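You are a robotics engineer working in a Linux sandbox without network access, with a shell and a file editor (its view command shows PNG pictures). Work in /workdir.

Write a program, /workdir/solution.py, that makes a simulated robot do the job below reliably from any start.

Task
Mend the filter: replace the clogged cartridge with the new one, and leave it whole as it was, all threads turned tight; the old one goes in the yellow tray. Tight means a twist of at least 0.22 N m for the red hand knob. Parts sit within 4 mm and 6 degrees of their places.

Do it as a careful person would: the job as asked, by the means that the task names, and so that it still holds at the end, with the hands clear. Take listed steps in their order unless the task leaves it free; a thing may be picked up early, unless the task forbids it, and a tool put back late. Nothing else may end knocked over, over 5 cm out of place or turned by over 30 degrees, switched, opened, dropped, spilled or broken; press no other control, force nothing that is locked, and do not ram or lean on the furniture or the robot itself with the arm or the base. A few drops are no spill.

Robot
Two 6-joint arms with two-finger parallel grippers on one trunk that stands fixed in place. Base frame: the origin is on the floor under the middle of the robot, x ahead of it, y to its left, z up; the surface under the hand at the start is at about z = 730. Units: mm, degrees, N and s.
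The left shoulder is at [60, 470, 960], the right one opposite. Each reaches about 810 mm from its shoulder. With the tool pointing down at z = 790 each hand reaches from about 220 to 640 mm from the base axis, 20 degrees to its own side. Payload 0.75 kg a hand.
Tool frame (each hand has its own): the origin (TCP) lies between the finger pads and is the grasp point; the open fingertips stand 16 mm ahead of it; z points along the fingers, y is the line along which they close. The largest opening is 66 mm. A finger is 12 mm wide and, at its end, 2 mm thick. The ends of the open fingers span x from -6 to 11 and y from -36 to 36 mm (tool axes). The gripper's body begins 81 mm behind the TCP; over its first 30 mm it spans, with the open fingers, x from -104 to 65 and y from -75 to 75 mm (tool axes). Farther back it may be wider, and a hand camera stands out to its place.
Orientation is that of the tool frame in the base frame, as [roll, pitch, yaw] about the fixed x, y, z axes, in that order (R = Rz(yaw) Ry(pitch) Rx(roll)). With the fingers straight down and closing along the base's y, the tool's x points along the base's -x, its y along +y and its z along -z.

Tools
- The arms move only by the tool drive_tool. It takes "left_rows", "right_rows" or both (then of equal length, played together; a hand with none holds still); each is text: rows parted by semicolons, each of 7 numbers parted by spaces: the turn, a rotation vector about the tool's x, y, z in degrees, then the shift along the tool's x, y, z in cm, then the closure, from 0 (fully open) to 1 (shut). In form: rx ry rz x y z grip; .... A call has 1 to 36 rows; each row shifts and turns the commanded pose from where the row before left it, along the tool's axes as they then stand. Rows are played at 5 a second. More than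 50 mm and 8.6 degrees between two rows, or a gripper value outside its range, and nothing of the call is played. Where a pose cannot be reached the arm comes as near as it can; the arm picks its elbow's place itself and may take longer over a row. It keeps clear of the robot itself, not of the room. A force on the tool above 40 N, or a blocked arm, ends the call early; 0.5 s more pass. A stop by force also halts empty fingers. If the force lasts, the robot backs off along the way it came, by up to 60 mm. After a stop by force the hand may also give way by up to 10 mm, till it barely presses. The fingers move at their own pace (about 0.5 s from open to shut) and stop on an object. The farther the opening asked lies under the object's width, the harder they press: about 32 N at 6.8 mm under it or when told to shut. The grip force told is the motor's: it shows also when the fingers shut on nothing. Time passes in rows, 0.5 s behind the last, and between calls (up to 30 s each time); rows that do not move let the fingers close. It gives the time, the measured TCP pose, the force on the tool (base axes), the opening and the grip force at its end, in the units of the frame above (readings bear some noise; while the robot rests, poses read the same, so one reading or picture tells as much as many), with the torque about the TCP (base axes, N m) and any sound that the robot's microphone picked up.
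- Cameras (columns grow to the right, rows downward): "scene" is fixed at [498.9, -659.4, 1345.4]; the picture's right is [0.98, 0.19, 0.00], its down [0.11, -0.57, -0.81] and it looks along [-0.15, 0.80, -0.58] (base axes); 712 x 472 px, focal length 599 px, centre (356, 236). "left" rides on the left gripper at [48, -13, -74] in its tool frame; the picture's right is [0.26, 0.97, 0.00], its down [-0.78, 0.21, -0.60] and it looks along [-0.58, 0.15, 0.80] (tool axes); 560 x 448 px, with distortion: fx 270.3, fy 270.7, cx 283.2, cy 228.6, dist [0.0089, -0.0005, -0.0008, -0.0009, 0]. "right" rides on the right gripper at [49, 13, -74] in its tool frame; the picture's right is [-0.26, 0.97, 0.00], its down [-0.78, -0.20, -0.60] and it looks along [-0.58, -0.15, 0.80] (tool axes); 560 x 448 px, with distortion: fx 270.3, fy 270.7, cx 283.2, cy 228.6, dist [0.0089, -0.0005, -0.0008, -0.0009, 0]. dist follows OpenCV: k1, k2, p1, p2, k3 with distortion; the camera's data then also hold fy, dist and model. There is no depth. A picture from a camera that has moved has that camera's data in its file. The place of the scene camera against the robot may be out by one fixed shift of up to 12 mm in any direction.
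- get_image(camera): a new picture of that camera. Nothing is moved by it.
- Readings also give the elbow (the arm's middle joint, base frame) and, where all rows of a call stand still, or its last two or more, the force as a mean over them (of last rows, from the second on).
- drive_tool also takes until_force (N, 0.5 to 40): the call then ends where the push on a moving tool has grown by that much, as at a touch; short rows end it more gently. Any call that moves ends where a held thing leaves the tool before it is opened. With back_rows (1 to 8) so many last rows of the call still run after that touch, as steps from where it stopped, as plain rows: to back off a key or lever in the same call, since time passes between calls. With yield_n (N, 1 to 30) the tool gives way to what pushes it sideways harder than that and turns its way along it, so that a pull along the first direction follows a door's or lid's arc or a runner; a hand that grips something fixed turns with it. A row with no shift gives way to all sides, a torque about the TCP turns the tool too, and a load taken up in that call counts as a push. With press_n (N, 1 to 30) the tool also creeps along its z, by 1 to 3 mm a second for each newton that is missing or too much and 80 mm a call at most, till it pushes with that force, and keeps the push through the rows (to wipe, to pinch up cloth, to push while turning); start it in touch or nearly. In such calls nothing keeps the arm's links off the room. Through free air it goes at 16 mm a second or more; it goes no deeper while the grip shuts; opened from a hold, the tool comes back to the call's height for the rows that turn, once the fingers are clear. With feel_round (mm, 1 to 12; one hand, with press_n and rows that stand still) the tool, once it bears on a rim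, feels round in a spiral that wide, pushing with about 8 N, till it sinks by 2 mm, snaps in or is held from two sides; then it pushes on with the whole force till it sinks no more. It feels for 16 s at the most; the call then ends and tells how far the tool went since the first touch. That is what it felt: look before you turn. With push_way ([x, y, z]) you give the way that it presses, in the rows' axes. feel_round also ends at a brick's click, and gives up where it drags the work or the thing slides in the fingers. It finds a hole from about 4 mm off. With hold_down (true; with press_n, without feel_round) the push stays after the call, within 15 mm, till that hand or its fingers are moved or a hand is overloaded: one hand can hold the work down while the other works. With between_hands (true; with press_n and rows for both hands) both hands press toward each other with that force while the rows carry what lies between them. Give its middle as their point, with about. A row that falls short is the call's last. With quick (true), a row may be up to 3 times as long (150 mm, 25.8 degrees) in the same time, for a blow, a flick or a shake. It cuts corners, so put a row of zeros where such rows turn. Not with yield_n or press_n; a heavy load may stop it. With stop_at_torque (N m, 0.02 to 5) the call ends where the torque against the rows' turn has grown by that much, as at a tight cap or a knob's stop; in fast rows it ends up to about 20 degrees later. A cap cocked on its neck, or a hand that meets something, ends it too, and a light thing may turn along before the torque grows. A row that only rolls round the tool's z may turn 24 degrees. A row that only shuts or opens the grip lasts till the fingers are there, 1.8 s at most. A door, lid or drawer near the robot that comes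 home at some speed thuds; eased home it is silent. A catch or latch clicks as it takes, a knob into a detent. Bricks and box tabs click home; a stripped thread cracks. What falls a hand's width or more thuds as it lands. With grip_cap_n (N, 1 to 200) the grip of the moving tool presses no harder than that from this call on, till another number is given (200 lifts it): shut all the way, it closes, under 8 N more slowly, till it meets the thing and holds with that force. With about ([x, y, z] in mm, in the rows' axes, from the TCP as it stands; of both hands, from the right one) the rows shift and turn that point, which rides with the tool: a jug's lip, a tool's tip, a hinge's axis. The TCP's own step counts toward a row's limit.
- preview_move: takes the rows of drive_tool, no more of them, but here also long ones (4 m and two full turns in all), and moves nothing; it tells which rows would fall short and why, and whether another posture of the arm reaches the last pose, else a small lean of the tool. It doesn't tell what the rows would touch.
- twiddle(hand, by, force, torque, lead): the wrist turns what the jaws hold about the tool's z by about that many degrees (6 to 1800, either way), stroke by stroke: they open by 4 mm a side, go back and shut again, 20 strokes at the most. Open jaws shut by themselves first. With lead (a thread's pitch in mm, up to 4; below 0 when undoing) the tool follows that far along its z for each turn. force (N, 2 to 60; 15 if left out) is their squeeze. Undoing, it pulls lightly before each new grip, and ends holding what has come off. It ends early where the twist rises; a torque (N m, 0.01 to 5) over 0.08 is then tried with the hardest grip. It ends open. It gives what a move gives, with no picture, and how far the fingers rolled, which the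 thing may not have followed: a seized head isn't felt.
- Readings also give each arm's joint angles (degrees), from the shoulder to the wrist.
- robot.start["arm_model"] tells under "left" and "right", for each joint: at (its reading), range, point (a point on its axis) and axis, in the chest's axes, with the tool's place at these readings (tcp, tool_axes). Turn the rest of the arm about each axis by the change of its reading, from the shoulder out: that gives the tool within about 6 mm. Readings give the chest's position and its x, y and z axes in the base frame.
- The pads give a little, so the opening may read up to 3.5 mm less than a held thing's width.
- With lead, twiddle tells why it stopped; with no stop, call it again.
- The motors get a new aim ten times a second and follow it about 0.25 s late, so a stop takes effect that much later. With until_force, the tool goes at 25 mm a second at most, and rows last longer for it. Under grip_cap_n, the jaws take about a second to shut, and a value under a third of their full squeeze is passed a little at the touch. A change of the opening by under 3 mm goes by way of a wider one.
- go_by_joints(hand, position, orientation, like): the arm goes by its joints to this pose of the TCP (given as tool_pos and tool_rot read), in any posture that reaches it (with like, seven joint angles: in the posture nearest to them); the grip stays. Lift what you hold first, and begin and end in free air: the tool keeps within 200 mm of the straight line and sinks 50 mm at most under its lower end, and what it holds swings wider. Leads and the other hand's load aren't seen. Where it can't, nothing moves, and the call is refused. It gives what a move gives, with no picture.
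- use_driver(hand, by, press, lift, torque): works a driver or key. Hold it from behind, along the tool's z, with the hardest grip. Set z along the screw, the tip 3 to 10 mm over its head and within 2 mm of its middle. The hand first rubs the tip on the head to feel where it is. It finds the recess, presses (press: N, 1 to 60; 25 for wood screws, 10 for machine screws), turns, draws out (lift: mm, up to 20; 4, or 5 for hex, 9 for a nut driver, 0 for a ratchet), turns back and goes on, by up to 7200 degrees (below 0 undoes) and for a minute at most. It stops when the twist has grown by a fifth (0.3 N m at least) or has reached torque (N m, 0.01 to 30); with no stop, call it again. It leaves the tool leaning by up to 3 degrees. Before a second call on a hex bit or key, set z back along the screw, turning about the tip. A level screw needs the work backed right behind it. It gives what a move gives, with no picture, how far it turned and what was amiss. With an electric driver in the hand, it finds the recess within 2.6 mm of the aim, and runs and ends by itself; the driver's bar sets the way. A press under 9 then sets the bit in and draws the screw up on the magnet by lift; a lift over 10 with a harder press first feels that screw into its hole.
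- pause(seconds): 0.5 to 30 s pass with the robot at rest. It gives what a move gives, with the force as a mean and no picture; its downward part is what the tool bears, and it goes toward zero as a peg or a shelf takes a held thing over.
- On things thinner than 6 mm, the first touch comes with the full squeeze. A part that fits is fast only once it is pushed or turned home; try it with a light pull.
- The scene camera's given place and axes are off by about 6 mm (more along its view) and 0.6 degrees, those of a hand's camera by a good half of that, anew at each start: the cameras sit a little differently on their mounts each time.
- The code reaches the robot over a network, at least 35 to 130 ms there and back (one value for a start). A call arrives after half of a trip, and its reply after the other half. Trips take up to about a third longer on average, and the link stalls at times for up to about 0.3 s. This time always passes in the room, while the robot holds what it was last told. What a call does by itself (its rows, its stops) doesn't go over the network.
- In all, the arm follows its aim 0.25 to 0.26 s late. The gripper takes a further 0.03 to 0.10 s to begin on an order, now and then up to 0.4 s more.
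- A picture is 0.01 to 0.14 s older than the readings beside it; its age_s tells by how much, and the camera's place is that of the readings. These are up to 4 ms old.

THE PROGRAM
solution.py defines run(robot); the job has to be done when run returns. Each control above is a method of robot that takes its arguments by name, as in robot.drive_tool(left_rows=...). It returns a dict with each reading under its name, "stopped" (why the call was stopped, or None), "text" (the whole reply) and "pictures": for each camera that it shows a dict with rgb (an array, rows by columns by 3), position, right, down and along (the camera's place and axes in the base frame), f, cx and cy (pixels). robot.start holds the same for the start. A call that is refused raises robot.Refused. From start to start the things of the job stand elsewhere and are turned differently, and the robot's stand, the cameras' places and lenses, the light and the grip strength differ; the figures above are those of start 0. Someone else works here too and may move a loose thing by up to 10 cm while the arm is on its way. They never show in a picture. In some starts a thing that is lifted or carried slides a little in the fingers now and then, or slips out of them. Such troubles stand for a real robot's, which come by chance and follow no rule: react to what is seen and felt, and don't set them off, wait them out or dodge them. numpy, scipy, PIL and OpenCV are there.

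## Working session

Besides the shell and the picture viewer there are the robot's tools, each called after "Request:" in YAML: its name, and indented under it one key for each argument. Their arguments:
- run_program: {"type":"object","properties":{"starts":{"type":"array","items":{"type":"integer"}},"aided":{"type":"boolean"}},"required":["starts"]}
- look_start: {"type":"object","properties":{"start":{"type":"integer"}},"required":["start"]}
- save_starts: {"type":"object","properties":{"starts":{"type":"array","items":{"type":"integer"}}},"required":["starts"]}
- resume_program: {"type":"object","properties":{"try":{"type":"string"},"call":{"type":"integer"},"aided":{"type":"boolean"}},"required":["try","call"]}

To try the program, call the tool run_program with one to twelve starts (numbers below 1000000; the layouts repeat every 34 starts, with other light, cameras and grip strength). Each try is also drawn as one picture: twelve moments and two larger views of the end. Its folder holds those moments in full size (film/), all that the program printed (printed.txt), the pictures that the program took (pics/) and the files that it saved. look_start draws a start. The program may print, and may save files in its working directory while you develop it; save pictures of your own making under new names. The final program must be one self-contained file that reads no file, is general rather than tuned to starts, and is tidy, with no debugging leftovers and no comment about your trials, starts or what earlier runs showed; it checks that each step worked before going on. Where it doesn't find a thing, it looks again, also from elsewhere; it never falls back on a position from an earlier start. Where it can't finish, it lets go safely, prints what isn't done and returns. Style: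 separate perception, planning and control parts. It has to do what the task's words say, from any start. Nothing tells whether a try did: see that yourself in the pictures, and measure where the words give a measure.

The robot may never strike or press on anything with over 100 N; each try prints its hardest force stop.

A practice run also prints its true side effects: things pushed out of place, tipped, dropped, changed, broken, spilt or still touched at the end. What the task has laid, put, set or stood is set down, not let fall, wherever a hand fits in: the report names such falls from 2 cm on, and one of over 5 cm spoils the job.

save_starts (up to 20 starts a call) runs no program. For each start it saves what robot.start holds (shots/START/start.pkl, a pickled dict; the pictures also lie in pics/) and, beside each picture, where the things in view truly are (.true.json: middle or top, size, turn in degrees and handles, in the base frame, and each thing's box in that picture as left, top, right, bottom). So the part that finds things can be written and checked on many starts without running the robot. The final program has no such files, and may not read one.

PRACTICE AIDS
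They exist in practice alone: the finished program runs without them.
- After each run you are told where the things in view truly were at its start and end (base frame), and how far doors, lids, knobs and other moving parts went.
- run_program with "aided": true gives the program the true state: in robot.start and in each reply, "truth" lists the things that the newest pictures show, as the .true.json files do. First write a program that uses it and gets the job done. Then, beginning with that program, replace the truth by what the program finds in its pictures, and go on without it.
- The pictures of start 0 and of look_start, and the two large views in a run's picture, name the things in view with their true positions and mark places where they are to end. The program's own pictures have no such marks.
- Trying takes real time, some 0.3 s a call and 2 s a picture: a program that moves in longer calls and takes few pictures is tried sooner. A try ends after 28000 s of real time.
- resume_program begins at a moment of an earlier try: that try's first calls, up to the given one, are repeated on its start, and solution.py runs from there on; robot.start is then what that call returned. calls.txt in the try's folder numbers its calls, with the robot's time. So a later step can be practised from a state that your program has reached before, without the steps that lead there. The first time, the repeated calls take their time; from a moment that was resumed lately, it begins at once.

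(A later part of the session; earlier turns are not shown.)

```bash
cd /workdir; cat src/b_vision.py; sed -n '/^7[0-9] /,/^9[0-2] /p' runs/015_start8/trace.txt | cut -c1-215 | head -60
```

```text
# ======================================================================================
# Perception: pictures, model edges and fitting
# ======================================================================================

COLOURS = {
    "board": (122, 141, 127), "wood": (195, 176, 138), "wall": (186, 187, 173),
    "label": (225, 230, 225), "pot": (62, 80, 125), "tray": (225, 220, 65),
    "knob": (205, 75, 70), "cap": (65, 130, 195), "black": (40, 40, 38),
    "neck": (62, 60, 58), "brass": (200, 160, 50), "steel": (170, 170, 165),
    "paper": (150, 140, 120),
}


def tone(rgb):
    """Colour as (damped brightness, capped redness, blueness), little changed by light and glare."""
    red, green, blue = np.moveaxis(np.log(np.asarray(rgb, np.float32) + 10), -1, 0)
    return np.stack([0.35 * green, np.minimum(red - green, 0.65), blue - green], -1)


TONES = {name: tone(rgb) for name, rgb in COLOURS.items()}
TONES[None] = np.full(3, np.nan, np.float32)


def sample(image, pixels):
    pixels = pixels.astype(np.float32)
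    return cv2.remap(image, pixels[..., 0], pixels[..., 1], cv2.INTER_LINEAR, borderMode=cv2.BORDER_REPLICATE)


class Picture:
    """One picture with its lens; `camera` is the camera's pose as far as it is known."""

    def __init__(self, data, gain=1.0):
        self.rgb = np.asarray(data["rgb"], np.float32) * np.float32(gain)
        self.size = vec(*self.rgb.shape[1::-1])
        self.focal = vec(data["f"], data.get("fy", data["f"]))
        self.centre = vec(data["cx"], data["cy"]) - 0.5
        self.dist = np.array(data.get("dist", np.zeros(5)), float)
        axes = np.column_stack([data["right"], data["down"], data["along"]])
        self.told = Pose(data["position"], Rotation.from_matrix(axes).as_matrix())
        self.camera = self.told
        self.tones = tone(cv2.GaussianBlur(self.rgb, (0, 0), 1.0))
        self.covered = np.zeros(self.rgb.shape[:2], np.uint8)

    def pixels(self, seen):
        """Where points that are given in the camera's frame show."""
        depth = np.maximum(seen[..., 2], 1e-3)
        x, y = seen[..., 0] / depth, seen[..., 1] / depth
        k1, k2, p1, p2 = self.dist[:4]
        r2 = np.minimum(x * x + y * y, 6)
        radial = 1 + r2 * (k1 + k2 * r2)
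        bent = np.stack([x * radial + 2 * p1 * x * y + p2 * (r2 + 2 * x * x),
                         y * radial + 2 * p2 * x * y + p1 * (r2 + 2 * y * y)], -1)
        return bent * self.focal + self.centre

    def project(self, points):
        return self.pixels(self.camera.inverse()(points))

    def shows(self, pixels, margin=3):
        inside = ((pixels > margin) & (pixels < self.size - 1 - margin)).all(-1)
        index = np.where(inside[..., None], pixels, 0).round().astype(int)
        return inside & (self.covered[index[..., 1], index[..., 0]] == 0)

    def hull(self, seen):
        """The outline of a body, given by points in the camera's frame."""
        return cv2.convexHull(np.clip(self.pixels(seen), -3000, 3000).astype(np.int32))

    def cover(self, seen, rim=4):
        """Leaves out the part of the picture that this body hides."""
        hull = self.hull(seen)
        cv2.fillConvexPoly(self.covered, hull, 1)
        cv2.polylines(self.covered, [hull], True, 1, 2 * rim)

    def rays(self, pixels):
        K = np.array([[self.focal[0], 0, self.centre[0]], [0, self.focal[1], self.centre[1]], [0, 0, 1]])
        flat = cv2.undistortPoints(np.asarray(pixels, float).reshape(-1, 1, 2), K, self.dist)[:, 0]
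        return np.column_stack([flat, np.ones(len(flat))]) @ self.camera.R.T

    def on_level(self, pixels, z):
        """The points at height z that show at these pixels."""
        rays = self.rays(pixels)
        return self.camera.p + rays * ((z - self.camera.p[2]) / np.minimum(rays[:, 2:], -1e-3))


class Edges:
    """Points on a model's edges: tangent, the way to the inner side, and both sides' tones."""

    def __init__(self, points=(), tangents=EX, inward=EY, inner=None, outer=None):
        self.points = np.asarray(points, float).reshape(-1, 3)
        parts = [TONES[t] if t is None or isinstance(t, str) else t for t in (inner, outer)]
        self.tangents, self.inward, self.inner, self.outer = (
            np.broadcast_to(part, self.points.shape) for part in (tangents, inward, *parts))

    def _parts(self):
        return self.points, self.tangents, self.inward, self.inner, self.outer

    def __len__(self):
        return len(self.points)

    def __getitem__(self, chosen):
        return Edges(*(part[chosen] for part in self._parts()))

    def __add__(self, other):
        return Edges(*(np.vstack(pair) for pair in zip(self._parts(), other._parts())))

    def placed(self, pose):
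        return Edges(pose(self.points), self.tangents @ pose.R.T, self.inward @ pose.R.T, self.inner, self.outer)


def line_edge(a, b, inward, inner, outer, count):
    a, b = np.asarray(a, float), np.asarray(b, float)
    share = (np.arange(count)[:, None] + 0.5) / count
    return Edges(a + share * (b - a), unit(b - a), np.asarray(inward, float), inner, outer)


def behind_cylinder(points, eye, foot, radius, height):
    """Which points an upright cylinder hides from the eye."""
    way = eye - points
    rise = np.where(abs(way[:, 2]) < 1e-6, 1e-6, way[:, 2])
    span = np.sort(np.clip([(foot[2] + h - points[:, 2]) / rise for h in (0, height)], 0, 1), axis=0)
    offset = points[:, :2] - foot[:2]
    nearest = np.clip(-(offset * way[:, :2]).sum(1) / ((way[:, :2] ** 2).sum(1) + 1e-9), *span)
    return (norm(offset + nearest[:, None] * way[:, :2]) < radius) & (span[1] > span[0])


def edge_frames(picture, edges, to_camera):
    """Each edge point's pixel, its outward normal and tangent there, and whether it is in view."""
    seen = to_camera(edges.points)
    at = picture.pixels(seen)
    along = unit(picture.pixels(to_camera(edges.points + 0.3 * edges.tangents)) - at)
    normal = np.column_stack([-along[:, 1], along[:, 0]])
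    inward = picture.pixels(to_camera(edges.points + 0.3 * edges.inward)) - at
    normal *= np.where((normal * inward).sum(1) > 0, -1, 1)[:, None]
    return at, normal, along, (seen[:, 2] > 15) & picture.shows(at)


def edge_score(a, b, inner, outer):
    """How well tones a and b fit the two sides of an edge; an unknown outer side is any other tone."""
    least = np.where(np.isnan(outer[..., 0]), 0.26, 0.12)
    outer = np.where(np.isnan(outer), b, outer)
    step = inner - outer
    size = np.maximum(norm(step), least)
    strength = ((a - b) * step).sum(-1) / size ** 2
    astray = norm(a - b - strength[..., None] * step) / size
    misfit = np.maximum(norm(a - inner), norm(b - outer)) / (0.17 + 0.25 * size)
    return np.clip(strength, 0, 1.2) * np.exp(-0.5 * ((astray / 0.6) ** 2 + misfit ** 2))


def find_edges(picture, at, normal, along, inner, outer, reach):
    """Searches along each normal; gives the edge's offset in pixels and how well it fits."""
    gap = 4
    steps = np.arange(-reach - 3, reach + 3.01, 0.5)
    line = at[:, None] + steps[:, None] * normal[:, None]
    profile = sum(sample(picture.rgb, line + k * along[:, None]) for k in (-1.2, 0, 1.2)) / 3
    tones = tone(profile)
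    score = edge_score(tones[:, :-2 * gap], tones[:, 2 * gap:], inner[:, None], outer[:, None])
    best = (score * np.exp(-0.5 * (steps[gap:-gap] / (1.5 * reach)) ** 2)).argmax(1)
    rows = np.arange(len(at))
    contrast = profile[rows, best] - profile[rows, best + 2 * gap]
    slope = -gaussian_filter1d((profile * contrast[:, None]).sum(2), 1.6, axis=1, order=1, mode="nearest")
    near = abs(np.arange(len(steps)) - (best + gap)[:, None]) <= gap
    peak = np.clip(np.where(near, slope, -np.inf).argmax(1), 1, len(steps) - 2)
    before, top, after = (slope[rows, peak + k] for k in (-1, 0, 1))
    fine = np.clip(0.5 * (before - after) / np.minimum(before - 2 * top + after, -1e-9), -1, 1)
    return steps[peak] + 0.5 * fine, score[rows, best] * (top >= before) * (top >= after)


class Estimate:
    """A pose with the covariance of its turn and shift."""

    def __init__(self, pose, covariance):
        self.pose, self.covariance = pose, covariance


class Match:
    """How many of a model's edge points were looked for in a picture, and how many agree."""

    def __init__(self, count, tried):
        self.count, self.tried, self.share = count, tried, count / max(tried, 1)


def spread(*deviations):
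    return np.diag(np.square(np.array(deviations, float)))


SEARCH_STAGES = ((18, 6), (12, 4), (8, 2), (5, 1), (3, 0.6), (2, 0.4))     # reach and tolerance in pixels


GLARE = 0.15        # the weight of an outline that is found too far in, where glare hides a glossy part's rim

Pairs = namedtuple("Pairs", "points found normals glossy tried")


def fit_poses(picture, priors, views, reach=12):
    """Refines several estimates together by one picture; gives them and a Match for each view.

    A view is (model, place): model(eye) gives the edges that show from a point in the model's
    frame, and place(*poses) maps that frame into the camera's.
    """
    prior = block_diag(*(np.linalg.inv(estimate.covariance) for estimate in priors))
    twist = np.zeros(len(prior))

    def poses(guess):
        return [estimate.pose.nudged(part) for estimate, part in zip(priors, guess.reshape(-1, 6))]

    def misses(guess):
        moved = poses(guess)
        return [((picture.pixels(place(*moved)(pair.points)) - pair.found) * pair.normals).sum(1)
                for (_, place), pair in zip(views, pairs)]

    for search, tolerance in (stage for stage in SEARCH_STAGES if stage[0] <= reach):
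        pairs = [pair_edges(picture, model, place(*poses(twist)), search) for model, place in views]
        miss = np.concatenate(misses(twist))
        J = np.column_stack([(np.concatenate(misses(twist + 1e-3 * e)) - miss) / 1e-3 for e in np.eye(len(twist))])
        glossy = np.concatenate([pair.glossy for pair in pairs])
        for _ in range(4):
            weight = np.where(glossy & (miss > 0.3), GLARE, 1) / (1 + (miss / tolerance) ** 2)
            information = J.T @ (weight[:, None] * J) + prior
            step = -np.linalg.solve(information, J.T @ (weight * miss) + prior @ twist)
            twist, miss = twist + step, miss + J @ step
    covariance = np.linalg.inv(information)
    estimates = [Estimate(pose, covariance[6 * k:6 * k + 6, 6 * k:6 * k + 6]) for k, pose in enumerate(poses(twist))]
    matches = []
    for miss, (_, place), pair in zip(misses(twist), views, pairs):
        tolerance = np.maximum(0.8, 0.5 * picture.focal[0] / place(*poses(twist))(pair.points)[:, 2])
        matches.append(Match(int((abs(miss - 0.5 * tolerance * pair.glossy) < tolerance).sum()), pair.tried))
    return estimates, matches


def pair_edges(picture, model, to_camera, reach):
    """A model's points, the pixels where their edges were found, the normals there, and how many should show."""
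    edges = model(to_camera.inverse().p)
    at, normal, along, shown = edge_frames(picture, edges, to_camera)
    edges, at, normal, along = edges[shown], at[shown], normal[shown], along[shown]
    if not len(edges):
        return Pairs(edges.points, at, normal, np.zeros(0, bool), 0)
    offset, score = find_edges(picture, at, normal, along, edges.inner, edges.outer, reach)
    good = score > 0.2
    glossy, ragged = ((edges.inner == TONES[colour]).all(1) for colour in ("knob", "paper"))
    return Pairs(edges.points[good], (at + offset[:, None] * normal)[good], normal[good], glossy[good], (~ragged).sum())


def rate_guesses(picture, model, places, gap=4):
    """How well a model's edges agree with the picture at each of many similar places in the camera's frame."""
    middle = places[len(places) // 2]
    edges = model(middle.inverse().p)
    if not len(edges):
        return np.zeros(len(places))
    normal = edge_frames(picture, edges, middle)[1]
    seen = np.array([place(edges.points) for place in places])
    at = picture.pixels(seen)
    score = edge_score(sample(picture.tones, at - gap * normal), sample(picture.tones, at + gap * normal),
                       edges.inner, edges.outer)
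    return (score * (seen[..., 2] > 15) * picture.shows(at)).sum(1)


def fit_pose(picture, model, place, covariance, guesses, reach=8, gap=4):
    """Takes the best of the guesses at one pose and refines it; gives an Estimate and a Match."""
    best = rate_guesses(picture, model, [place(guess) for guess in guesses], gap).argmax() if len(guesses) > 1 else 0
    estimates, matches = fit_poses(picture, [Estimate(guesses[best], covariance)], [(model, place)], reach)
    return estimates[0], matches[0]


def grid(*spans):
    """All combinations of offsets; each span is (largest offset, step). The middle row is zero."""
    axes = [np.arange(-(reach // step), reach // step + 1) * step for reach, step in spans]
    return np.stack(np.meshgrid(*axes, indexing="ij"), -1).reshape(-1, len(spans))


70 l t142.5 r3 p[ -0.9   0.8 898.2] q[  45.3   54.    34.     0.5   89.7 -159.2] F[ 8.6 -9.3  3.9] Tz0.01 w36.7 tilt[ 2.5 -2.3]  
71 l t146.3 r16 p[ -1.2   0.6 899.6] q[ 45.4  54.3  33.2   0.4  90.4 164.7] F[ 3.9 -4.2  4.4] Tz0.11 w37.0 held[ -0.4   0.1 880. ][-1.  -0.8]  
71 == comes_free left
72 l t148.1 r6 p[ -1.5   0.7 899.8] q[ 45.3  53.8  34.    0.5  89.9 164.7] F[  0.2  -0.5 -17.7] Tz-0.01 w36.7 held[ -0.7   0.1 880.2][-1.  -0.6]  
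73 l t148.9 r1 p[ -1.4   0.7 899.6] q[ 45.3  53.5  34.7   0.5  89.3 164.7] F[ 6.7 -7.8  1.5] Tz-0.03 w36.7 held[ -0.6   0.1 880. ][-1.2 -0.4]  
73 == regrip left -150.0
74 l t150.7 r2 p[ -1.3   1.  901.8] q[ 45.3  53.5  34.2   0.6  89.8 164.6] F[-6.8  7.7 -1.8] Tz-0.02 w51.7 tilt[ 2.6 -2.5]  
75 l t154.5 r16 p[ -1.6   0.8 905.5] q[  45.3   53.7   33.2    0.6   90.7 -159. ] F[ 1.9 -2.5  0.9] Tz0.00 w51.7 tilt[ 2.5 -2.5]  
76   look l 1 b62/62 pl24/26 dq[ 0.3 -0.4  1.  -0.7 -1.9 -1.7] err[ 0.1  0.2  0.1 -5.7  1.3 -0.2] pot[ 0.4 -0.2] y0.3 T(1 0 813 y-90 t0) 
76   follow knob True [ -0.3  -0.  891.9] tilt0 T(1 0 892 y27 t0)
77 l t156.0 r4 p[ -1.    0.9 897.7] q[  45.3   54.3   33.6    0.5   90.1 -160. ] F[-2.8  1.9 -2. ] Tz-0.05 w51.7 tilt[ 2.3 -2.2]  
78 l t157.4 r3 p[ -1.1   0.8 897.4] q[  45.3   54.1   34.     0.6   89.8 -160. ] F[ 7.2 -8.   4.7] Tz0.01 w36.7 tilt[ 2.4 -2.3]  
79 l t161.1 r16 p[ -0.6   1.  900.1] q[ 45.2  53.9  33.9   0.6  89.9 164.5] F[ 8.  -7.8  5.6] Tz0.01 w37.0 held[  0.3   0.2 882.5][-1.1 -0.4]  
79 == comes_free left
80 l t162.9 r6 p[  0.1   0.1 916. ] q[ 45.2  52.5  33.5   0.6  90.3 164.7] F[-0.4 -0.2 -3.3] Tz-0.01 w37.0 held[  1.2  -1.1 898.5][-2.   0.6]  
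80 == lift_off left
81 l t164.1 r3 p[  0.4  -0.1 916.4] q[ 45.2  52.5  33.4   0.6  90.3 164.7] F[ 0.7  0.  -3. ] Tz-0.04 w37.0 held[  1.5  -1.3 898.9][-2.   0.7]  
81 == stand_aside left  
81 !!! take off the knob: there is no free place for the knob
81 == recover
81 == come_clear
82 l t165.7 r1 p[  0.4   0.1 917.3] q[ 45.2  52.3  33.6   0.7  90.1 164.7] F[ 2.6 -2.6  0.4] Tz-0.02 w37.0 held[  1.5  -1.1 899.8][-2.1  0.8]  
82 == lift_off left
83 l t166.8 r3 p[  0.4   0.1 917.3] q[ 45.2  52.3  33.6   0.7  90.1 164.7] F[ 2.8 -2.7  0. ] Tz0.02 w37.0 held[  1.5  -1.1 899.8][-2.1  0.8]  
84   look l 1 b108/137 pl20/20 dq[ 0.3 -0.4  1.  -0.7 -1.9 -1.7] err[ 0.2  0.1  0.  -5.5  1.3 -0.1] pot[ 0.1 -0. ] y0.3 T(1 0 813 y-90 t0) hold[ 0.9 -0.1  0. ] lean2.3,0.1 mid[  1.4  -0.7 911.1] T(2 -1 911 y-8 t5)
84   find_pot False [  0.1  -0.  742. ] y0.3 T(1 0 813 y-90 t0)
84 == take_off knob
84 == fetch knob left
84 == stand_aside left  
84 == hover left [ 30. 120. 742.]
85 l t171.3 r15 p[ 29.2 121.2 796.3] q[ 33.2  46.3  68.9   2.7  63.9 151.5] F[-1.9  0.3 -0.3] Tz-0.03 w37.0 held[ 29.7 120.3 778.1][0.1 0.4]  
86   look l 1 b40/76 pl7/31 dq[ 0.3 -0.4  0.9 -0.7 -1.9 -1.6] err[ 0.3 -0.3  0.4 -4.3  2.2  1.2] pot[ 0.1 -0. ] y0.3 T(1 0 813 y-90 t0) hold[0.5 0.1 0. ] lean2.1,-0.0 mid[ 30.4 120.8 791. ] T(31 120 790 y-8 t4)
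86 == set_down left [ 30. 120. 742.]
87 l t173.8 r9 p[ 30.3 118.6 761.9] q[ 33.6  50.3  68.6   2.3  60.3 152.1] F[-10.4   7.   10.2] Tz-0.02 w37.0 held[ 30.6 118.  743.3][-0.3  0.2]  
88 l t176.3 r2 p[ 30.3 118.2 762.2] q[ 33.5  50.3  68.5   2.5  60.4 152. ] F[-2.7  1.5 -0.8] Tz-0.00 w66.0 tilt[ 1.2 -2.2]  
89 l t178.3 r7 p[ 30.4 117.7 799.5] q[ 33.5  46.6  67.9   2.7  64.8 151.8] F[ 0.3 -1.  -1.3] Tz0.03 w66.0 tilt[ 1.1 -2.4]  
90   look l 1 b44/88 pl23/32 dq[ 0.4 -0.3  0.8 -0.6 -1.9 -1.5] err[ 0.2 -0.   0.4 -3.9  3.3  0.9] pot[ 0.2 -1. ] y0.7 T(1 0 813 y-90 t0) 
```

```bash
cd /workdir; awk '$1>=160' runs/015_start12/trace.txt | cut -c1-190 | head -150
```

```text
160 r t284.5 r9 p[ -66.7 -116.9  761.6] q[ 51.7  38.   93.1  -1.9  46.6 157.4] F[-2.2 -3.7 -1. ] Tz-0.02 w66.0 tilt[ 0.1 -0. ]  
161   look r 1 b52/52 pl7/13 dq[-0.6  0.  -0.   1.8  2.1 -0.3] err[ 0.   0.  -0.2  0.7 -3.5 -0.2] pot[0.3 0.9] y0.2 T(0 1 813 y-90 t0) 
161   follow knob True [ -67.5 -116.   753.4] tilt0 T(-67 -116 754 y-170 t0)
162 r t286.2 r3 p[ -65.  -114.9  762.9] q[ 51.7  38.   93.   -1.9  46.3 157.6] F[2.5 2.5 0.5] Tz0.05 w36.6 tilt[0.4 0.5]  
162 == lift_off right
163 r t288.4 r8 p[ -64.7 -114.1  791.4] q[ 51.7  34.5  92.7  -1.8  49.7 157.6] F[-1.1 -0.7 -2.3] Tz0.00 w36.6 held[ -67.1 -115.2  769.9][-0.1 -0.5]  
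163 == start_thread right
163 == bring_over_stud right
164 r t292.1 r15 p[  0.    0.4 907.4] q[ 53.9  55.3  29.9  -2.1  89.4 165.3] F[ 8.4 11.8  0.3] Tz-0.01 w36.4 held[ -1.5  -0.4 885.8][-1.8 -2.2]  
165   look r 1 b89/89 pl26/26 dq[-0.7  0.  -0.   1.8  2.1 -0.3] err[-0.  -0.3 -0.   0.7 -3.7  0.3] pot[0.1 0.2] y0.3 T(0 1 813 y-90 t0) hold[-2.3 -0.2 -0. ] lean0.2,-0.1 mid[ -1.5  -0.7 898.
165   find_pot True [  0.    0.1 742. ] y0.3 T(0 1 813 y-90 t0)
165 == thread_on right  0.7
166   look r 1 b90/90 pl26/26 dq[-0.7  0.  -0.   1.8  2.1 -0.3] err[-0.  -0.3 -0.   0.5 -3.9  0.5] pot[ 0.  -0.1] y0.3 T(0 1 813 y-90 t0) hold[-2.3 -0.2  0. ] lean-0.0,-0.2 mid[ -1.7  -0.9 8
166   stud [ -0.4   0.1 742. ] play [ 0.1  1.1 -0. ]
167 r t293.9 r4 p[ -0.    1.9 911.9] q[ 53.8  54.7  30.3  -1.6  88.6 165.3] F[ 0.1  0.8 -1.1] Tz0.02 w36.4 held[ -1.    1.9 890.7][-2.8 -3.3]  
168 r t295.4 r4 p[ -0.6  -1.5 911.7] q[ 53.8  54.4  30.8  -2.1  89.2 165.2] F[-4.6 -6.  -3.2] Tz-0.01 w36.4 held[ -1.5  -1.9 890.6][-2.8 -2.4]  
169 r t296.8 r4 p[  0.3   2.6 914. ] q[ 53.7  53.8  31.6  -1.3  87.6 165.6] F[-3.2 -5.  -2.8] Tz0.01 w36.4 held[ -0.6   2.8 892.9][-3.  -4.1]  
170 r t298.2 r4 p[  1.9   1.9 916.7] q[ 53.6  53.3  32.2  -1.4  87.  165.5] F[-5.5 -7.4 -3.1] Tz0.04 w36.4 held[  1.2   2.3 895.5][-3.4 -4.4]  
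171 r t299.6 r4 p[  0.2   0.7 905.4] q[ 53.6  53.8  33.2  -1.2  86.5 165.5] F[5.  5.8 0.4] Tz-0.00 w36.4 held[ -0.8   0.8 884.3][-2.5 -3.7]  
172 r t301.2 r4 p[  1.4  -0.3 907.3] q[ 53.6  53.6  33.3  -1.5  86.5 165.6] F[ 8.2 10.   1.4] Tz0.01 w36.4 held[  0.5  -0.2 886.1][-2.9 -3.6]  
173 r t302.7 r5 p[  0.9  -0.4 905.3] q[ 53.5  53.8  33.2  -1.3  86.6 165.6] F[-3.6 -4.4  0. ] Tz-0.00 w36.4 held[ -0.1  -0.4 884.2][-2.6 -3.5]  
173 == draw_off right
174 r t304.3 r5 p[  0.8   0.  909. ] q[ 53.6  53.6  33.1  -1.4  86.8 165.6] F[ 0.7  1.  -2.1] Tz-0.01 w36.4 held[ -0.1   0.1 887.8][-2.8 -3.6]  
175 r t305.3 r2 p[  0.6  -0.3 912.1] q[ 53.6  53.3  32.9  -1.5  87.1 165.2] F[-3.7 -4.7 -3.8] Tz-0.01 w36.4 held[ -0.2  -0.2 890.9][-2.9 -3.7]  
175 == thread_on right  0.7
176   look r 1 b92/92 pl28/28 dq[-0.6  0.  -0.   1.8  2.1 -0.3] err[-0.  -0.3 -0.   0.5 -3.9  0.8] pot[ 0.1 -0.2] y0.3 T(0 1 813 y-90 t0) hold[-2.4 -0.2 -0. ] lean0.2,-0.3 mid[ -0.9  -0.9 90
176   stud [ -0.3  -0.1 742. ] play [ 0.1  1.1 -0. ]
177 r t307.3 r6 p[  0.5   0.4 903.9] q[ 53.6  54.5  32.2  -1.4  87.3 165.2] F[-6.6 -9.  -2. ] Tz0.00 w36.4 held[ -0.6   0.2 882.7][-2.2 -3.1]  
178 r t311.1 r16 p[ -0.3   3.  899.5] q[  53.9   55.2   31.8   -1.4   87.  -164.3] F[-3.3 -0.1 -4.9] Tz-0.11 w36.1 held[ -0.5   2.1 878.4][-2.5 -3.2]  
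178 == comes_free right
179 r t312.9 r6 p[ -0.4   2.  900. ] q[  53.8   54.6   32.8   -1.3   86.5 -164.7] F[12.6 19.  -5.6] Tz-0.02 w36.1 held[ -0.6   1.1 878.9][-2.4 -3.2]  
180 r t313.7 r1 p[ -0.4   2.9 899.5] q[  53.8   54.1   33.9   -1.2   85.4 -164.7] F[11.2 15.6  1.6] Tz0.00 w36.1 held[ -0.6   2.1 878.3][-2.6 -3.7]  
180 == run_down right
180 == regrip right 150.0
181 r t314.8 r2 p[ -0.9   1.8 898.8] q[  53.8   54.    34.2   -1.3   85.5 -164.7] F[6.2 9.4 0.5] Tz0.03 w52.1 tilt[2.3 3.7]  
182 r t318.6 r16 p[  0.4   2.8 914.5] q[ 53.7  53.6  31.9  -1.3  87.3 158.4] F[-5.3 -7.1 -1.8] Tz0.01 w52.1 tilt[2.8 4.4]  
183   look r 1 b84/89 pl37/37 dq[-0.7  0.  -0.   1.8  2.1 -0.3] err[ 0.  -0.3  0.   0.6 -3.8  0.8] pot[-0.3  0. ] y-0.3 T(0 1 813 y-90 t0) 
183   follow knob True [ -1.1   0.1 891.5] tilt0 T(0 1 891 y-130 t0)
183 !!! screw on the knob: the fingers did not get round the knob
183 == recover
183 == come_clear
184 r t319.6 r1 p[ -0.3   3.  913.5] q[ 53.7  53.7  31.9  -1.1  87.3 158.5] F[-1.1 -1.4 -2.6] Tz-0.02 w52.1 tilt[2.6 4.4]  
185 r t320.8 r2 p[ -0.1   2.3 915.6] q[ 53.7  53.7  31.7  -1.2  87.7 158.4] F[3.2 5.4 0.3] Tz0.01 w66.0 tilt[2.7 4.3]  
186 r t322.9 r8 p[ -0.6  -4.7 952.3] q[ 53.3  54.6  22.7  -1.1  96.2 158.5] F[6.8 8.4 0.6] Tz-0.01 w66.0 tilt[2.3 4. ]  
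187   look r 1 b154/155 pl38/38 dq[-0.7  0.1 -0.1  1.8  2.1 -0.3] err[-0.  -0.3  0.  -0.2 -4.3  0. ] pot[-0.3  0.5] y-0.4 T(0 1 813 y-90 t0) 
187   find_pot True [ -0.3   0.5 742. ] y-0.5 T(0 1 813 y-90 t0)
187   follow knob True [ -0.8   0.3 891.9] tilt0 T(0 1 891 y-130 t0)
187 == screw_on_knob
187 == pick right knob 
187 == park left
188 r t327.7 r20 p[ -3.3  -0.3 946. ] q[53.9 53.  27.1 -1.6 92.5 50.3] F[4.8 7.2 1.4] Tz0.01 w66.0 tilt[3.3 4.5]  
189   look r 1 b156/190 pl12/12 dq[-0.7  0.1 -0.1  1.9  2.1 -0.3] err[-0.1 -0.1  0.  -0.  -3.6 -0.9] pot[-0.4  0.5] y-0.8 T(0 1 813 y-90 t0) 
189   follow knob True [ -1.4  -0.2 890.6] tilt0 T(0 1 891 y-130 t0)
190 r t330.2 r9 p[ -3.1  -3.1 895.5] q[53.8 52.  38.3 -1.7 83.6 51.4] F[ 5.1  5.9 -0.1] Tz-0.01 w66.0 tilt[2.4 3.2]  
191   look r 1 b123/159 pl13/13 dq[-0.7  0.1 -0.1  1.9  2.2 -0.2] err[-0.1 -0.1 -0.1  0.8 -3.2 -0.2] pot[-0.3  0.5] y-0.6 T(0 1 813 y-90 t0) 
191   follow knob True [ -1.   -0.3 891.3] tilt0 T(0 1 891 y-130 t0)
192 r t331.7 r4 p[ -1.7  -0.5 909. ] q[53.9 51.9 36.2 -1.8 85.2 50.9] F[-5.4 -6.9 -2.9] Tz-0.00 w66.0 tilt[2.8 3.7]  
193 r t333.2 r4 p[ -0.7   1.7 912. ] q[53.9 52.6 34.2 -1.6 86.2 51.3] F[-6.1 -7.3 -2.1] Tz0.02 w66.0 tilt[2.8 4.1]  
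194 r t334.6 r4 p[ -1.1   0.1 894.5] q[53.9 53.6 35.6 -1.8 84.9 50.9] F[ 3.9  4.4 -1.1] Tz-0.01 w66.0 tilt[2.3 3. ]  
195 r t336.1 r4 p[ -0.1   1.9 908.5] q[53.9 52.8 34.5 -1.8 85.6 50.9] F[-5.6 -9.9 -2.6] Tz0.00 w66.0 tilt[2.9 4. ]  
196 r t337.8 r4 p[ -1.1   1.  901.1] q[53.9 53.7 34.2 -1.7 86.  51.2] F[1.2 0.4 0.2] Tz-0.01 w66.0 tilt[2.3 3.2]  
197 r t339.1 r3 p[ -1.7   1.8 900.4] q[54.  53.6 34.6 -1.7 85.7 51.2] F[5.4 9.2 7.1] Tz-0.00 w37.0 tilt[2.4 3.4]  
197 == comes_free right
198 r t340.9 r6 p[ -2.1   1.4 900.9] q[54.  53.5 34.5 -1.7 85.9 51.2] F[ -1.   -1.4 -18.3] Tz0.05 w37.0 held[ -0.5  -0.5 879.8][-3.  -0.6]  
199 r t341.7 r1 p[ -2.1   1.5 900.8] q[54.  53.6 34.4 -1.6 85.9 51.2] F[ 4.   3.8 -6.3] Tz-0.03 w37.0 held[ -0.5  -0.3 879.7][-2.8 -0.7]  
199 == run_down right
199 == regrip right 150.0
200 r t342.9 r2 p[ -2.    1.3 901. ] q[54.  53.6 34.3 -1.8 86.  51.3] F[-2.9 -4.4 -2.1] Tz-0.01 w52.0 tilt[2.3 3.1]  
201 r t344.7 r6 p[ -2.2   1.5 903. ] q[ 54.   53.5  34.2  -1.7  86.2 158.3] F[-5.7 -7.4 -2.3] Tz0.01 w52.0 tilt[2.3 3.3]  
202   look r 1 b73/74 pl27/27 dq[-0.7  0.1 -0.1  1.9  2.2 -0.2] err[-0.1 -0.1  0.1  1.  -2.6  0.5] pot[-0.4  0.3] y-0.3 T(0 1 813 y-91 t0) 
202   follow knob True [ -0.6   0.9 890.9] tilt0 T(0 1 891 y-132 t0)
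203 r t346.2 r4 p[ -1.4   1.6 904.2] q[ 53.9  53.5  34.1  -1.6  86.2 157.1] F[-5.4 -7.8 -2.3] Tz0.00 w52.0 tilt[2.4 3.3]  
204 r t347.7 r4 p[  0.2   1.1 897.7] q[ 53.8  54.5  33.5  -1.8  86.4 156.9] F[3.8 5.1 0.9] Tz0.01 w52.0 tilt[2.2 2.8]  
205 r t349.1 r3 p[ -0.    1.  895.5] q[ 53.8  54.4  34.   -1.7  86.  156.9] F[ 1.   1.9 -0.6] Tz0.00 w36.7 tilt[2.  2.9]  
206 r t354.6 r15 p[ -0.7   1.5 894.5] q[  53.9   54.6   33.8   -1.8   86.1 -164.4] F[1.  2.  1.1] Tz-0.00 w36.7 held[ -0.6   1.  877.9][-0.9  0.3] {'stop_at_torque': 0.1} 
206 == regrip right 150.0
207 r t355.8 r2 p[ -0.4   1.7 897.7] q[  53.9   54.6   33.3   -1.6   86.5 -164.5] F[-5.3 -7.3 -2.5] Tz0.02 w51.7 tilt[2.1 2.9]  
208 r t359.6 r16 p[ -0.9   0.5 890.3] q[ 53.9  54.7  34.4  -1.7  85.8 159.3] F[7.4 9.8 1.8] Tz0.02 w51.7 tilt[1.8 2.4]  
209   look r 1 b68/68 pl26/26 dq[-0.7  0.1 -0.2  1.9  2.1 -0.3] err[-0.1 -0.2  0.1  0.8 -3.   0.2] pot[-0.2  0.6] y-0.4 T(0 1 813 y-91 t0) 
209   follow knob True [ -0.7   1.2 890.5] tilt0 T(0 1 890 y-93 t0)
210 r t361.3 r4 p[ -1.3   0.4 893.7] q[ 53.8  53.9  35.2  -1.5  85.2 160.3] F[ 3.9  6.5 -0.1] Tz0.01 w51.7 tilt[2. 3.]  
211 r t362.7 r4 p[ -1.   -0.5 888.7] q[ 53.8  53.9  36.1  -1.8  84.5 160.2] F[ 6.9 10.2  1.8] Tz0.01 w51.7 tilt[2.1 2.6]  
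212 r t364.1 r4 p[ -0.9   0.7 904.4] q[ 53.8  52.9  35.1  -1.6  85.5 160.5] F[-5.1 -5.9 -1.9] Tz0.02 w51.7 tilt[2.5 3.6]  
213 r t365.5 r4 p[  1.1   2.7 904.4] q[ 53.8  54.2  32.7  -1.7  86.6 160.2] F[-7.2 -9.3 -1.4] Tz-0.01 w51.7 tilt[2.7 3.5]  
214 r t366.9 r4 p[  0.3   2.2 897.7] q[ 53.8  54.3  33.8  -1.6  85.8 160.4] F[4.6 5.8 1.8] Tz0.01 w51.7 tilt[2.4 3.3]  
215 r t368.3 r3 p[  0.9   1.8 897.4] q[ 53.8  54.3  33.7  -1.7  85.8 160.5] F[1.7 0.7 0.3] Tz-0.03 w36.6 tilt[2.4 3.2]  
216 r t374.1 r16 p[ -0.5   3.1 896.6] q[  54.1   54.3   34.    -2.1   85.5 -164.5] F[ -5.1  -6.2 -10.3] Tz-0.09 w36.2 held[ -0.7   1.4 877.7][-1.4  0.5] {'stop_at_torque': 0.1} 
216 == regrip right 150.0
217 r t375.2 r2 p[ -1.3   2.3 896.9] q[  54.    54.4   33.7   -1.9   86.  -164.6] F[1.  1.9 0.4] Tz-0.01 w52.2 tilt[2.4 2.9]  
218 r t379.0 r16 p[ -1.1   1.1 894.5] q[ 53.9  54.3  34.2  -1.7  85.8 159.1] F[6.6 7.9 1.9] Tz0.06 w52.2 tilt[2.1 2.8]  
219   look r 1 b71/71 pl28/28 dq[-0.7  0.1 -0.2  1.9  2.1 -0.3] err[-0.1 -0.2  0.1  0.7 -3.1  0.2] pot[-0.6  1. ] y-0.7 T(0 1 813 y-91 t0) 
219   follow knob True [ -1.    1.5 889.2] tilt0 T(0 1 889 y-57 t0)
220 r t380.6 r4 p[ -1.5  -0.3 892.7] q[ 53.9  53.6  35.9  -1.8  84.8 159.6] F[-2.5 -2.1 -1. ] Tz0.03 w52.2 tilt[2.3 2.8]  
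221 r t382.0 r4 p[ -0.7   1.2 900. ] q[ 53.9  54.   33.9  -1.8  86.1 159.8] F[1.9 2.  0.3] Tz-0.00 w52.2 tilt[2.5 3. ]  
222 r t383.4 r4 p[ -1.6   0.6 891.4] q[ 53.9  54.2  35.1  -1.6  85.2 159.9] F[6.3 9.  0.8] Tz0.02 w52.2 tilt[2.  2.8]  
223 r t384.8 r4 p[ -1.3   0.2 898.7] q[ 53.9  52.9  36.1  -1.8  84.6 159.6] F[3.2 3.  0. ] Tz-0.04 w52.2 tilt[2.7 3.3]  
224 r t386.2 r3 p[ -1.4   0.6 898.6] q[ 53.9  53.   36.   -1.7  84.6 159.6] F[3.6 4.1 1. ] Tz0.01 w37.0 tilt[2.6 3.4]  
225 r t390.8 r16 p[ -1.5   0.7 896.7] q[  53.9   54.2   34.2   -1.7   86.1 -164.3] F[-10.1 -12.7  -3.6] Tz-0.09 w37.0 held[ -0.9   1.  875.3][-0.8  1. ] {'stop_at_torque': 0.1} 
225 == regrip right 150.0
226 r t392.0 r2 p[ -1.1   1.2 897.1] q[  53.9   54.2   34.    -1.6   86.  -164.5] F[ 0.2  0.6 -0.8] Tz-0.01 w51.8 tilt[2.2 3. ]  
227 r t395.8 r16 p[ -0.9   1.7 896.4] q[ 53.9  54.2  34.1  -1.8  85.8 159.7] F[5.9 8.1 0.7] Tz0.01 w51.8 tilt[2.4 3. ]  
228   look r 1 b73/73 pl27/27 dq[-0.7  0.1 -0.2  1.9  2.1 -0.3] err[-0.1 -0.2  0.1  0.6 -3.2  0.1] pot[-0.6  1. ] y-0.8 T(0 1 813 y-91 t0) 
228   follow knob True [ -1.2   1.5 888.1] tilt0 T(0 1 888 y-22 t0)
229 r t397.2 r4 p[ -0.6   2.9 899.4] q[ 53.9  54.   34.   -1.6  85.6 158.6] F[-5.4 -5.4 -2.1] Tz-0.00 w51.8 tilt[2.5 3.5]  
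230 r t398.6 r4 p[ -1.2   1.4 893.4] q[ 53.9  54.1  34.8  -1.7  85.2 158.6] F[6.5 7.1 1.3] Tz-0.02 w51.8 tilt[2.2 3. ]  
231 r t400.1 r4 p[ -2.3   0.4 892.4] q[ 53.9  53.7  35.8  -1.6  84.8 158.6] F[-3.1 -4.8 -1.7] Tz0.00 w51.8 tilt[2.1 2.9]  
232 r t401.7 r4 p[ -0.9   1.7 898.8] q[ 53.9  53.9  34.3  -1.7  85.7 158.3] F[3.1 4.2 1.8] Tz-0.04 w51.8 tilt[2.5 3.2]  
233 r t403.1 r4 p[ -2.4   1.7 893.7] q[ 54.   53.6  35.7  -1.5  84.6 158.5] F[-0.1 -1.2 -2. ] Tz-0.00 w51.8 tilt[2.2 3.2]  
234 r t404.5 r3 p[ -1.7   0.5 893.8] q[ 53.9  53.7  35.7  -1.7  84.8 158.6] F[-2.6 -3.8  0. ] Tz-0.03 w37.0 tilt[2.2 3. ]  
235 r t410.3 r16 p[ -1.4   0.6 894. ] q[  53.9   54.2   34.6   -1.6   85.6 -164. ] F[4.9 7.  5.2] Tz-0.04 w36.8 held[ -0.7   1.4 876.3][-0.8  0.4] {'stop_at_torque': 0.1} 
235 == regrip right 150.0
236 r t411.4 r2 p[ -1.4   1.2 894.4] q[  53.8   54.1   34.6   -1.5   85.5 -164.2] F[-2.8 -4.  -1.7] Tz-0.04 w51.8 tilt[2.1 3. ]  
237 r t415.4 r16 p[  0.3   3.5 903.1] q[ 53.9  54.1  33.2  -1.6  86.1 159.5] F[1.7 0.9 1.2] Tz0.05 w51.8 tilt[2.7 3.8]  
238   look r 1 b77/77 pl32/32 dq[-0.7  0.1 -0.2  1.9  2.1 -0.3] err[-0.1 -0.2  0.   0.5 -3.2 -0.1] pot[-0.5  1.2] y-0.7 T(0 2 813 y-91 t0) 
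238   follow knob True [ -1.1   1.5 886.9] tilt0 T(0 2 887 y16 t0)
239 r t416.9 r4 p[ -1.1   2.7 895.8] q[ 53.9  53.8  35.   -1.5  84.8 160.9] F[-0.1 -0.4 -0.3] Tz-0.02 w51.8 tilt[2.5 3.5]  
240 r t418.3 r3 p[ -0.1   1.6 896. ] q[ 53.8  53.8  35.   -1.7  84.9 161. ] F[ 2.   2.3 -0.5] Tz-0.05 w37.0 tilt[2.6 3.4]  
242 r t435.3 r67 p[ -2.7   5.  894.4] q[  54.2   54.8   33.3   -1.5   85.8 -164.3] F[-8.4 -9.3 -4.5] Tz-0.12 w36.4 held[ -2.7   4.  873.4][-0.8  0.5] {'stop_at_torque': 0.1} 
242 == regrip right 150.0
243 r t436.5 r2 p[ -0.7   3.7 891. ] q[  53.9   54.9   33.8   -1.5   85.3 -164.8] F[ 6.2 10.   1.6] Tz-0.03 w52.4 tilt[2.2 3.2]  
244 r t440.5 r16 p[ -1.7   1.  884.4] q[ 53.9  54.6  35.7  -1.6  84.3 159.3] F[ 0.9  2.2 -3. ] Tz0.03 w52.4 tilt[2.  2.7]  
245   look r 1 b65/65 pl23/26 dq[-0.7  0.1 -0.1  1.9  2.1 -0.3] err[-0.1 -0.2  0.1  0.6 -3.8  0.3] pot[-2.   2.3] y-2.6 T(-2 4 813 y-93 t0) 
245   follow knob True [ -2.8   3.2 885.9] tilt0 T(-2 4 886 y55 t0)
246 r t442.0 r4 p[ -1.1   4.2 895.5] q[ 54.   54.4  33.9  -1.4  85.2 163.7] F[-5.  -8.3 -2.3] Tz0.02 w52.4 tilt[2.4 3.7]  
247 r t443.4 r4 p[ -3.3   2.7 896. ] q[ 54.   54.5  33.7  -1.1  86.1 163.8] F[-3.5 -4.8 -1.6] Tz0.02 w52.4 tilt[1.7 3.3]  
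248 r t444.8 r3 p[ -3.5   2.2 896.1] q[ 54.   54.6  33.3  -1.2  86.5 163.7] F[ -5.9 -10.6  -1.8] Tz-0.04 w37.0 tilt[1.7 3. ]  
250 r t459.6 r67 p[ -3.9   1.8 896.2] q[ 54.1  53.9  34.7  -1.5  85.7 -65. ] F[-6.3 -6.3  0. ] Tz0.19 w37.2 held[ -3.   3. 874.][-5.2 -2.4] {'stop_at_torque': 0.1} stopped in row 11 (right h
250 == tighten right 0.025637404546735156
251 r t460.6 r2 p[ -3.9   1.8 896.1] q[ 54.1  53.9  34.7  -1.5  85.6 -65. ] F[-6.4 -8.3  0. ] Tz-0.19 w37.2 held[ -3.    3.  873.9][-5.2 -2.4]  
252 r t461.6 r2 p[ -3.8   2.  896. ] q[ 54.1  53.8  35.1  -1.5  85.2 -67.1] F[ 8.  10.8  6.8] Tz-0.22 w37.2 held[ -2.8   3.2 873.8][-5.3 -2.4]  
253 r t462.6 r2 p[ -4.    1.9 896.1] q[ 54.1  53.9  34.8  -1.5  85.5 -69. ] F[-7.  -9.6 -1. ] Tz-0.28 w37.2 held[ -3.1   3.1 873.9][-5.2 -2.2]  
254 r t463.6 r2 p[ -4.    1.9 896.1] q[ 54.2  53.8  34.9  -1.5  85.5 -70.7] F[-6.6 -8.9 -0.7] Tz-0.29 w37.2 held[ -3.1   3.1 873.9][-5.2 -2.1]  
255 r t464.6 r2 p[ -3.9   2.1 896. ] q[ 54.1  53.8  34.9  -1.5  85.4 -72.9] F[6.6 9.4 7.7] Tz-0.32 w37.2 held[ -2.9   3.3 873.8][-5.2 -2.1]  
256 r t465.5 r2 p[ -4.2   2.  895.9] q[ 54.2  53.8  34.9  -1.6  85.4 -74.7] F[-6.8 -9.5 -0.3] Tz-0.36 w37.2 held[ -3.2   3.1 873.7][-5.2 -1.9]  
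257 r t466.7 r2 p[ -4.6   1.7 897.6] q[ 54.2  53.8  34.7  -1.5  85.8 -76. ] F[-5.3 -8.8 -2.2] Tz-0.03 w66.0 tilt[2.1 3. ]  
258 r t468.8 r7 p[ -6.1  -0.2 943.1] q[ 54.2  53.2  27.2  -1.5  93.  -76.2] F[3.7 4.3 0.9] Tz-0.01 w66.0 tilt[2.6 3.8]  
259   look r 1 b139/139 pl33/33 dq[-0.7  0.1 -0.1  1.9  2.1 -0.3] err[ 0.  -0.3 -0.1  0.9 -3.1 -0.3] pot[-2.7  2.9] y-3.2 T(-2 4 813 y-93 t0) 
259   follow knob True [ -3.8   3.4 884.6] tilt0 T(-2 4 885 y177 t0)
259 == clear_hands
259 == park right
260 r t473.6 r20 p[-114.8 -421.1 1031.6] q[ 11.9 -22.4 117.9  -0.7  81.  -74.7] F[ 0.8 -0.8  1.3] Tz0.00 w66.0 tilt[1.4 1.4]  
260 == park left
```

```bash
cd /workdir; cat dev/lib.py; ls dev runs | head -120; sed -n 1,12p runs/015_start12/calls.txt
```

```text
import glob,pickle,sys
for _f in sorted(glob.glob('/workdir/src/*.py')): exec(open(_f).read())
np.set_printoptions(precision=2, suppress=True, linewidth=220)
def loadlog(run): return pickle.load(open(sorted(glob.glob(f'/workdir/runs/{run}*/log.pkl'),key=len)[0],'rb'))
def rpose(o,h): return Pose(o[h+'_tool_pos'],Rotation.from_euler('xyz',o[h+'_tool_rot'],degrees=True).as_matrix())
def show(ims,cols=2,out='/tmp/m.png'):
    h=max(i.shape[0] for i in ims); w=max(i.shape[1] for i in ims)
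    W=np.zeros((h*((len(ims)+cols-1)//cols),w*cols,3),np.uint8)
    for k,i in enumerate(ims): W[(k//cols)*h:(k//cols)*h+i.shape[0],(k%cols)*w:(k%cols)*w+i.shape[1]]=i
    cv2.imwrite(out,W[...,::-1])
def draw(pic,pix=(),S=2,box=None,text='',cols=((255,0,255),(0,255,255),(255,255,0),(0,255,0))):
    x0,y0,x1,y1=box or (0,0,*pic.size.astype(int))
    im=cv2.resize(pic.rgb.astype(np.uint8)[y0:y1,x0:x1],None,fx=S,fy=S,interpolation=cv2.INTER_CUBIC)
    for u,col in zip(pix,cols):
        for p in np.reshape(u,(-1,2))-[x0,y0]:
            if abs(p).max()<3000: cv2.circle(im,(int((p[0]+.5)*S*16-8),int((p[1]+.5)*S*16-8)),12,col,-1,cv2.LINE_AA,4)
    cv2.putText(im,text,(3,12),0,.45,(255,0,255))
    return im
def joints_trace(log,h,lo=0,hi=999):
    st=log[0][2]; K=Kinematics(st,h); c=rpose(st,h); qp=K.rest; up=K.rest; out=[]
    for i,(n,k,o) in enumerate(log):
        if n!='drive_tool' or h+'_rows' not in k: continue
        for r in k[h+'_rows'].split(';'):
            r=np.array(r.split(),float); c=c@Pose(r[3:6]*10,turn(r[:3]))
        q,_=K.inverse(rpose(o,h),np.array(o[h+'_joint angles'])[K.joints]); u,_=K.inverse(c,q)
        pose,ax,pt=K._chain(q); tau=np.cross(ax,pose.p-pt)@np.array(o[h+'_force'])/1000+ax@np.array(o[h+'_torque'])
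        if lo<=i<=hi: out.append((i,u-up,q-qp,u-q,tau,q))
        qp,up=q,u
    return out
dev:
e1.py
e2.py
e3.py
e4.py
e5.py
e6.py
ed.py
ev.py
ev2.py
fingers.py
hand.py
kin.py
lib.py
mk.sh
mock.py
mont.py
rec.py
sag.py
shape.py
src_old
src_v2
src_v3
src_v4
src_v5
t1.py
t2.py
t3.py
t4.py
t5.py
t6.py
t_start.py
t_view.py
v0.py
v1.py
vl.py
xlib.py
z.py

runs:
002_start1
005_start33
006_start33
007_start33
008_start33
009_start33
010_start33
011_start33
012_start33
013_start0
013_start33
013_start4
013_start9
014_start0
014_start2
014_start21
014_start27
014_start4
014_start7
014_start8
014_start9
015_start1
015_start10
015_start12
015_start13
015_start16
015_start28
015_start3
015_start32
015_start33
015_start6
015_start8
015_start9
1 5.6 s drive_tool
2 8.6 s drive_tool
3 8.7 s get_image
4 11.2 s drive_tool
5 11.3 s get_image
6 12.7 s drive_tool
7 14.1 s drive_tool
8 15.5 s drive_tool
9 17.9 s drive_tool
10 19.1 s drive_tool
11 22.9 s drive_tool
12 22.9 s get_image
```

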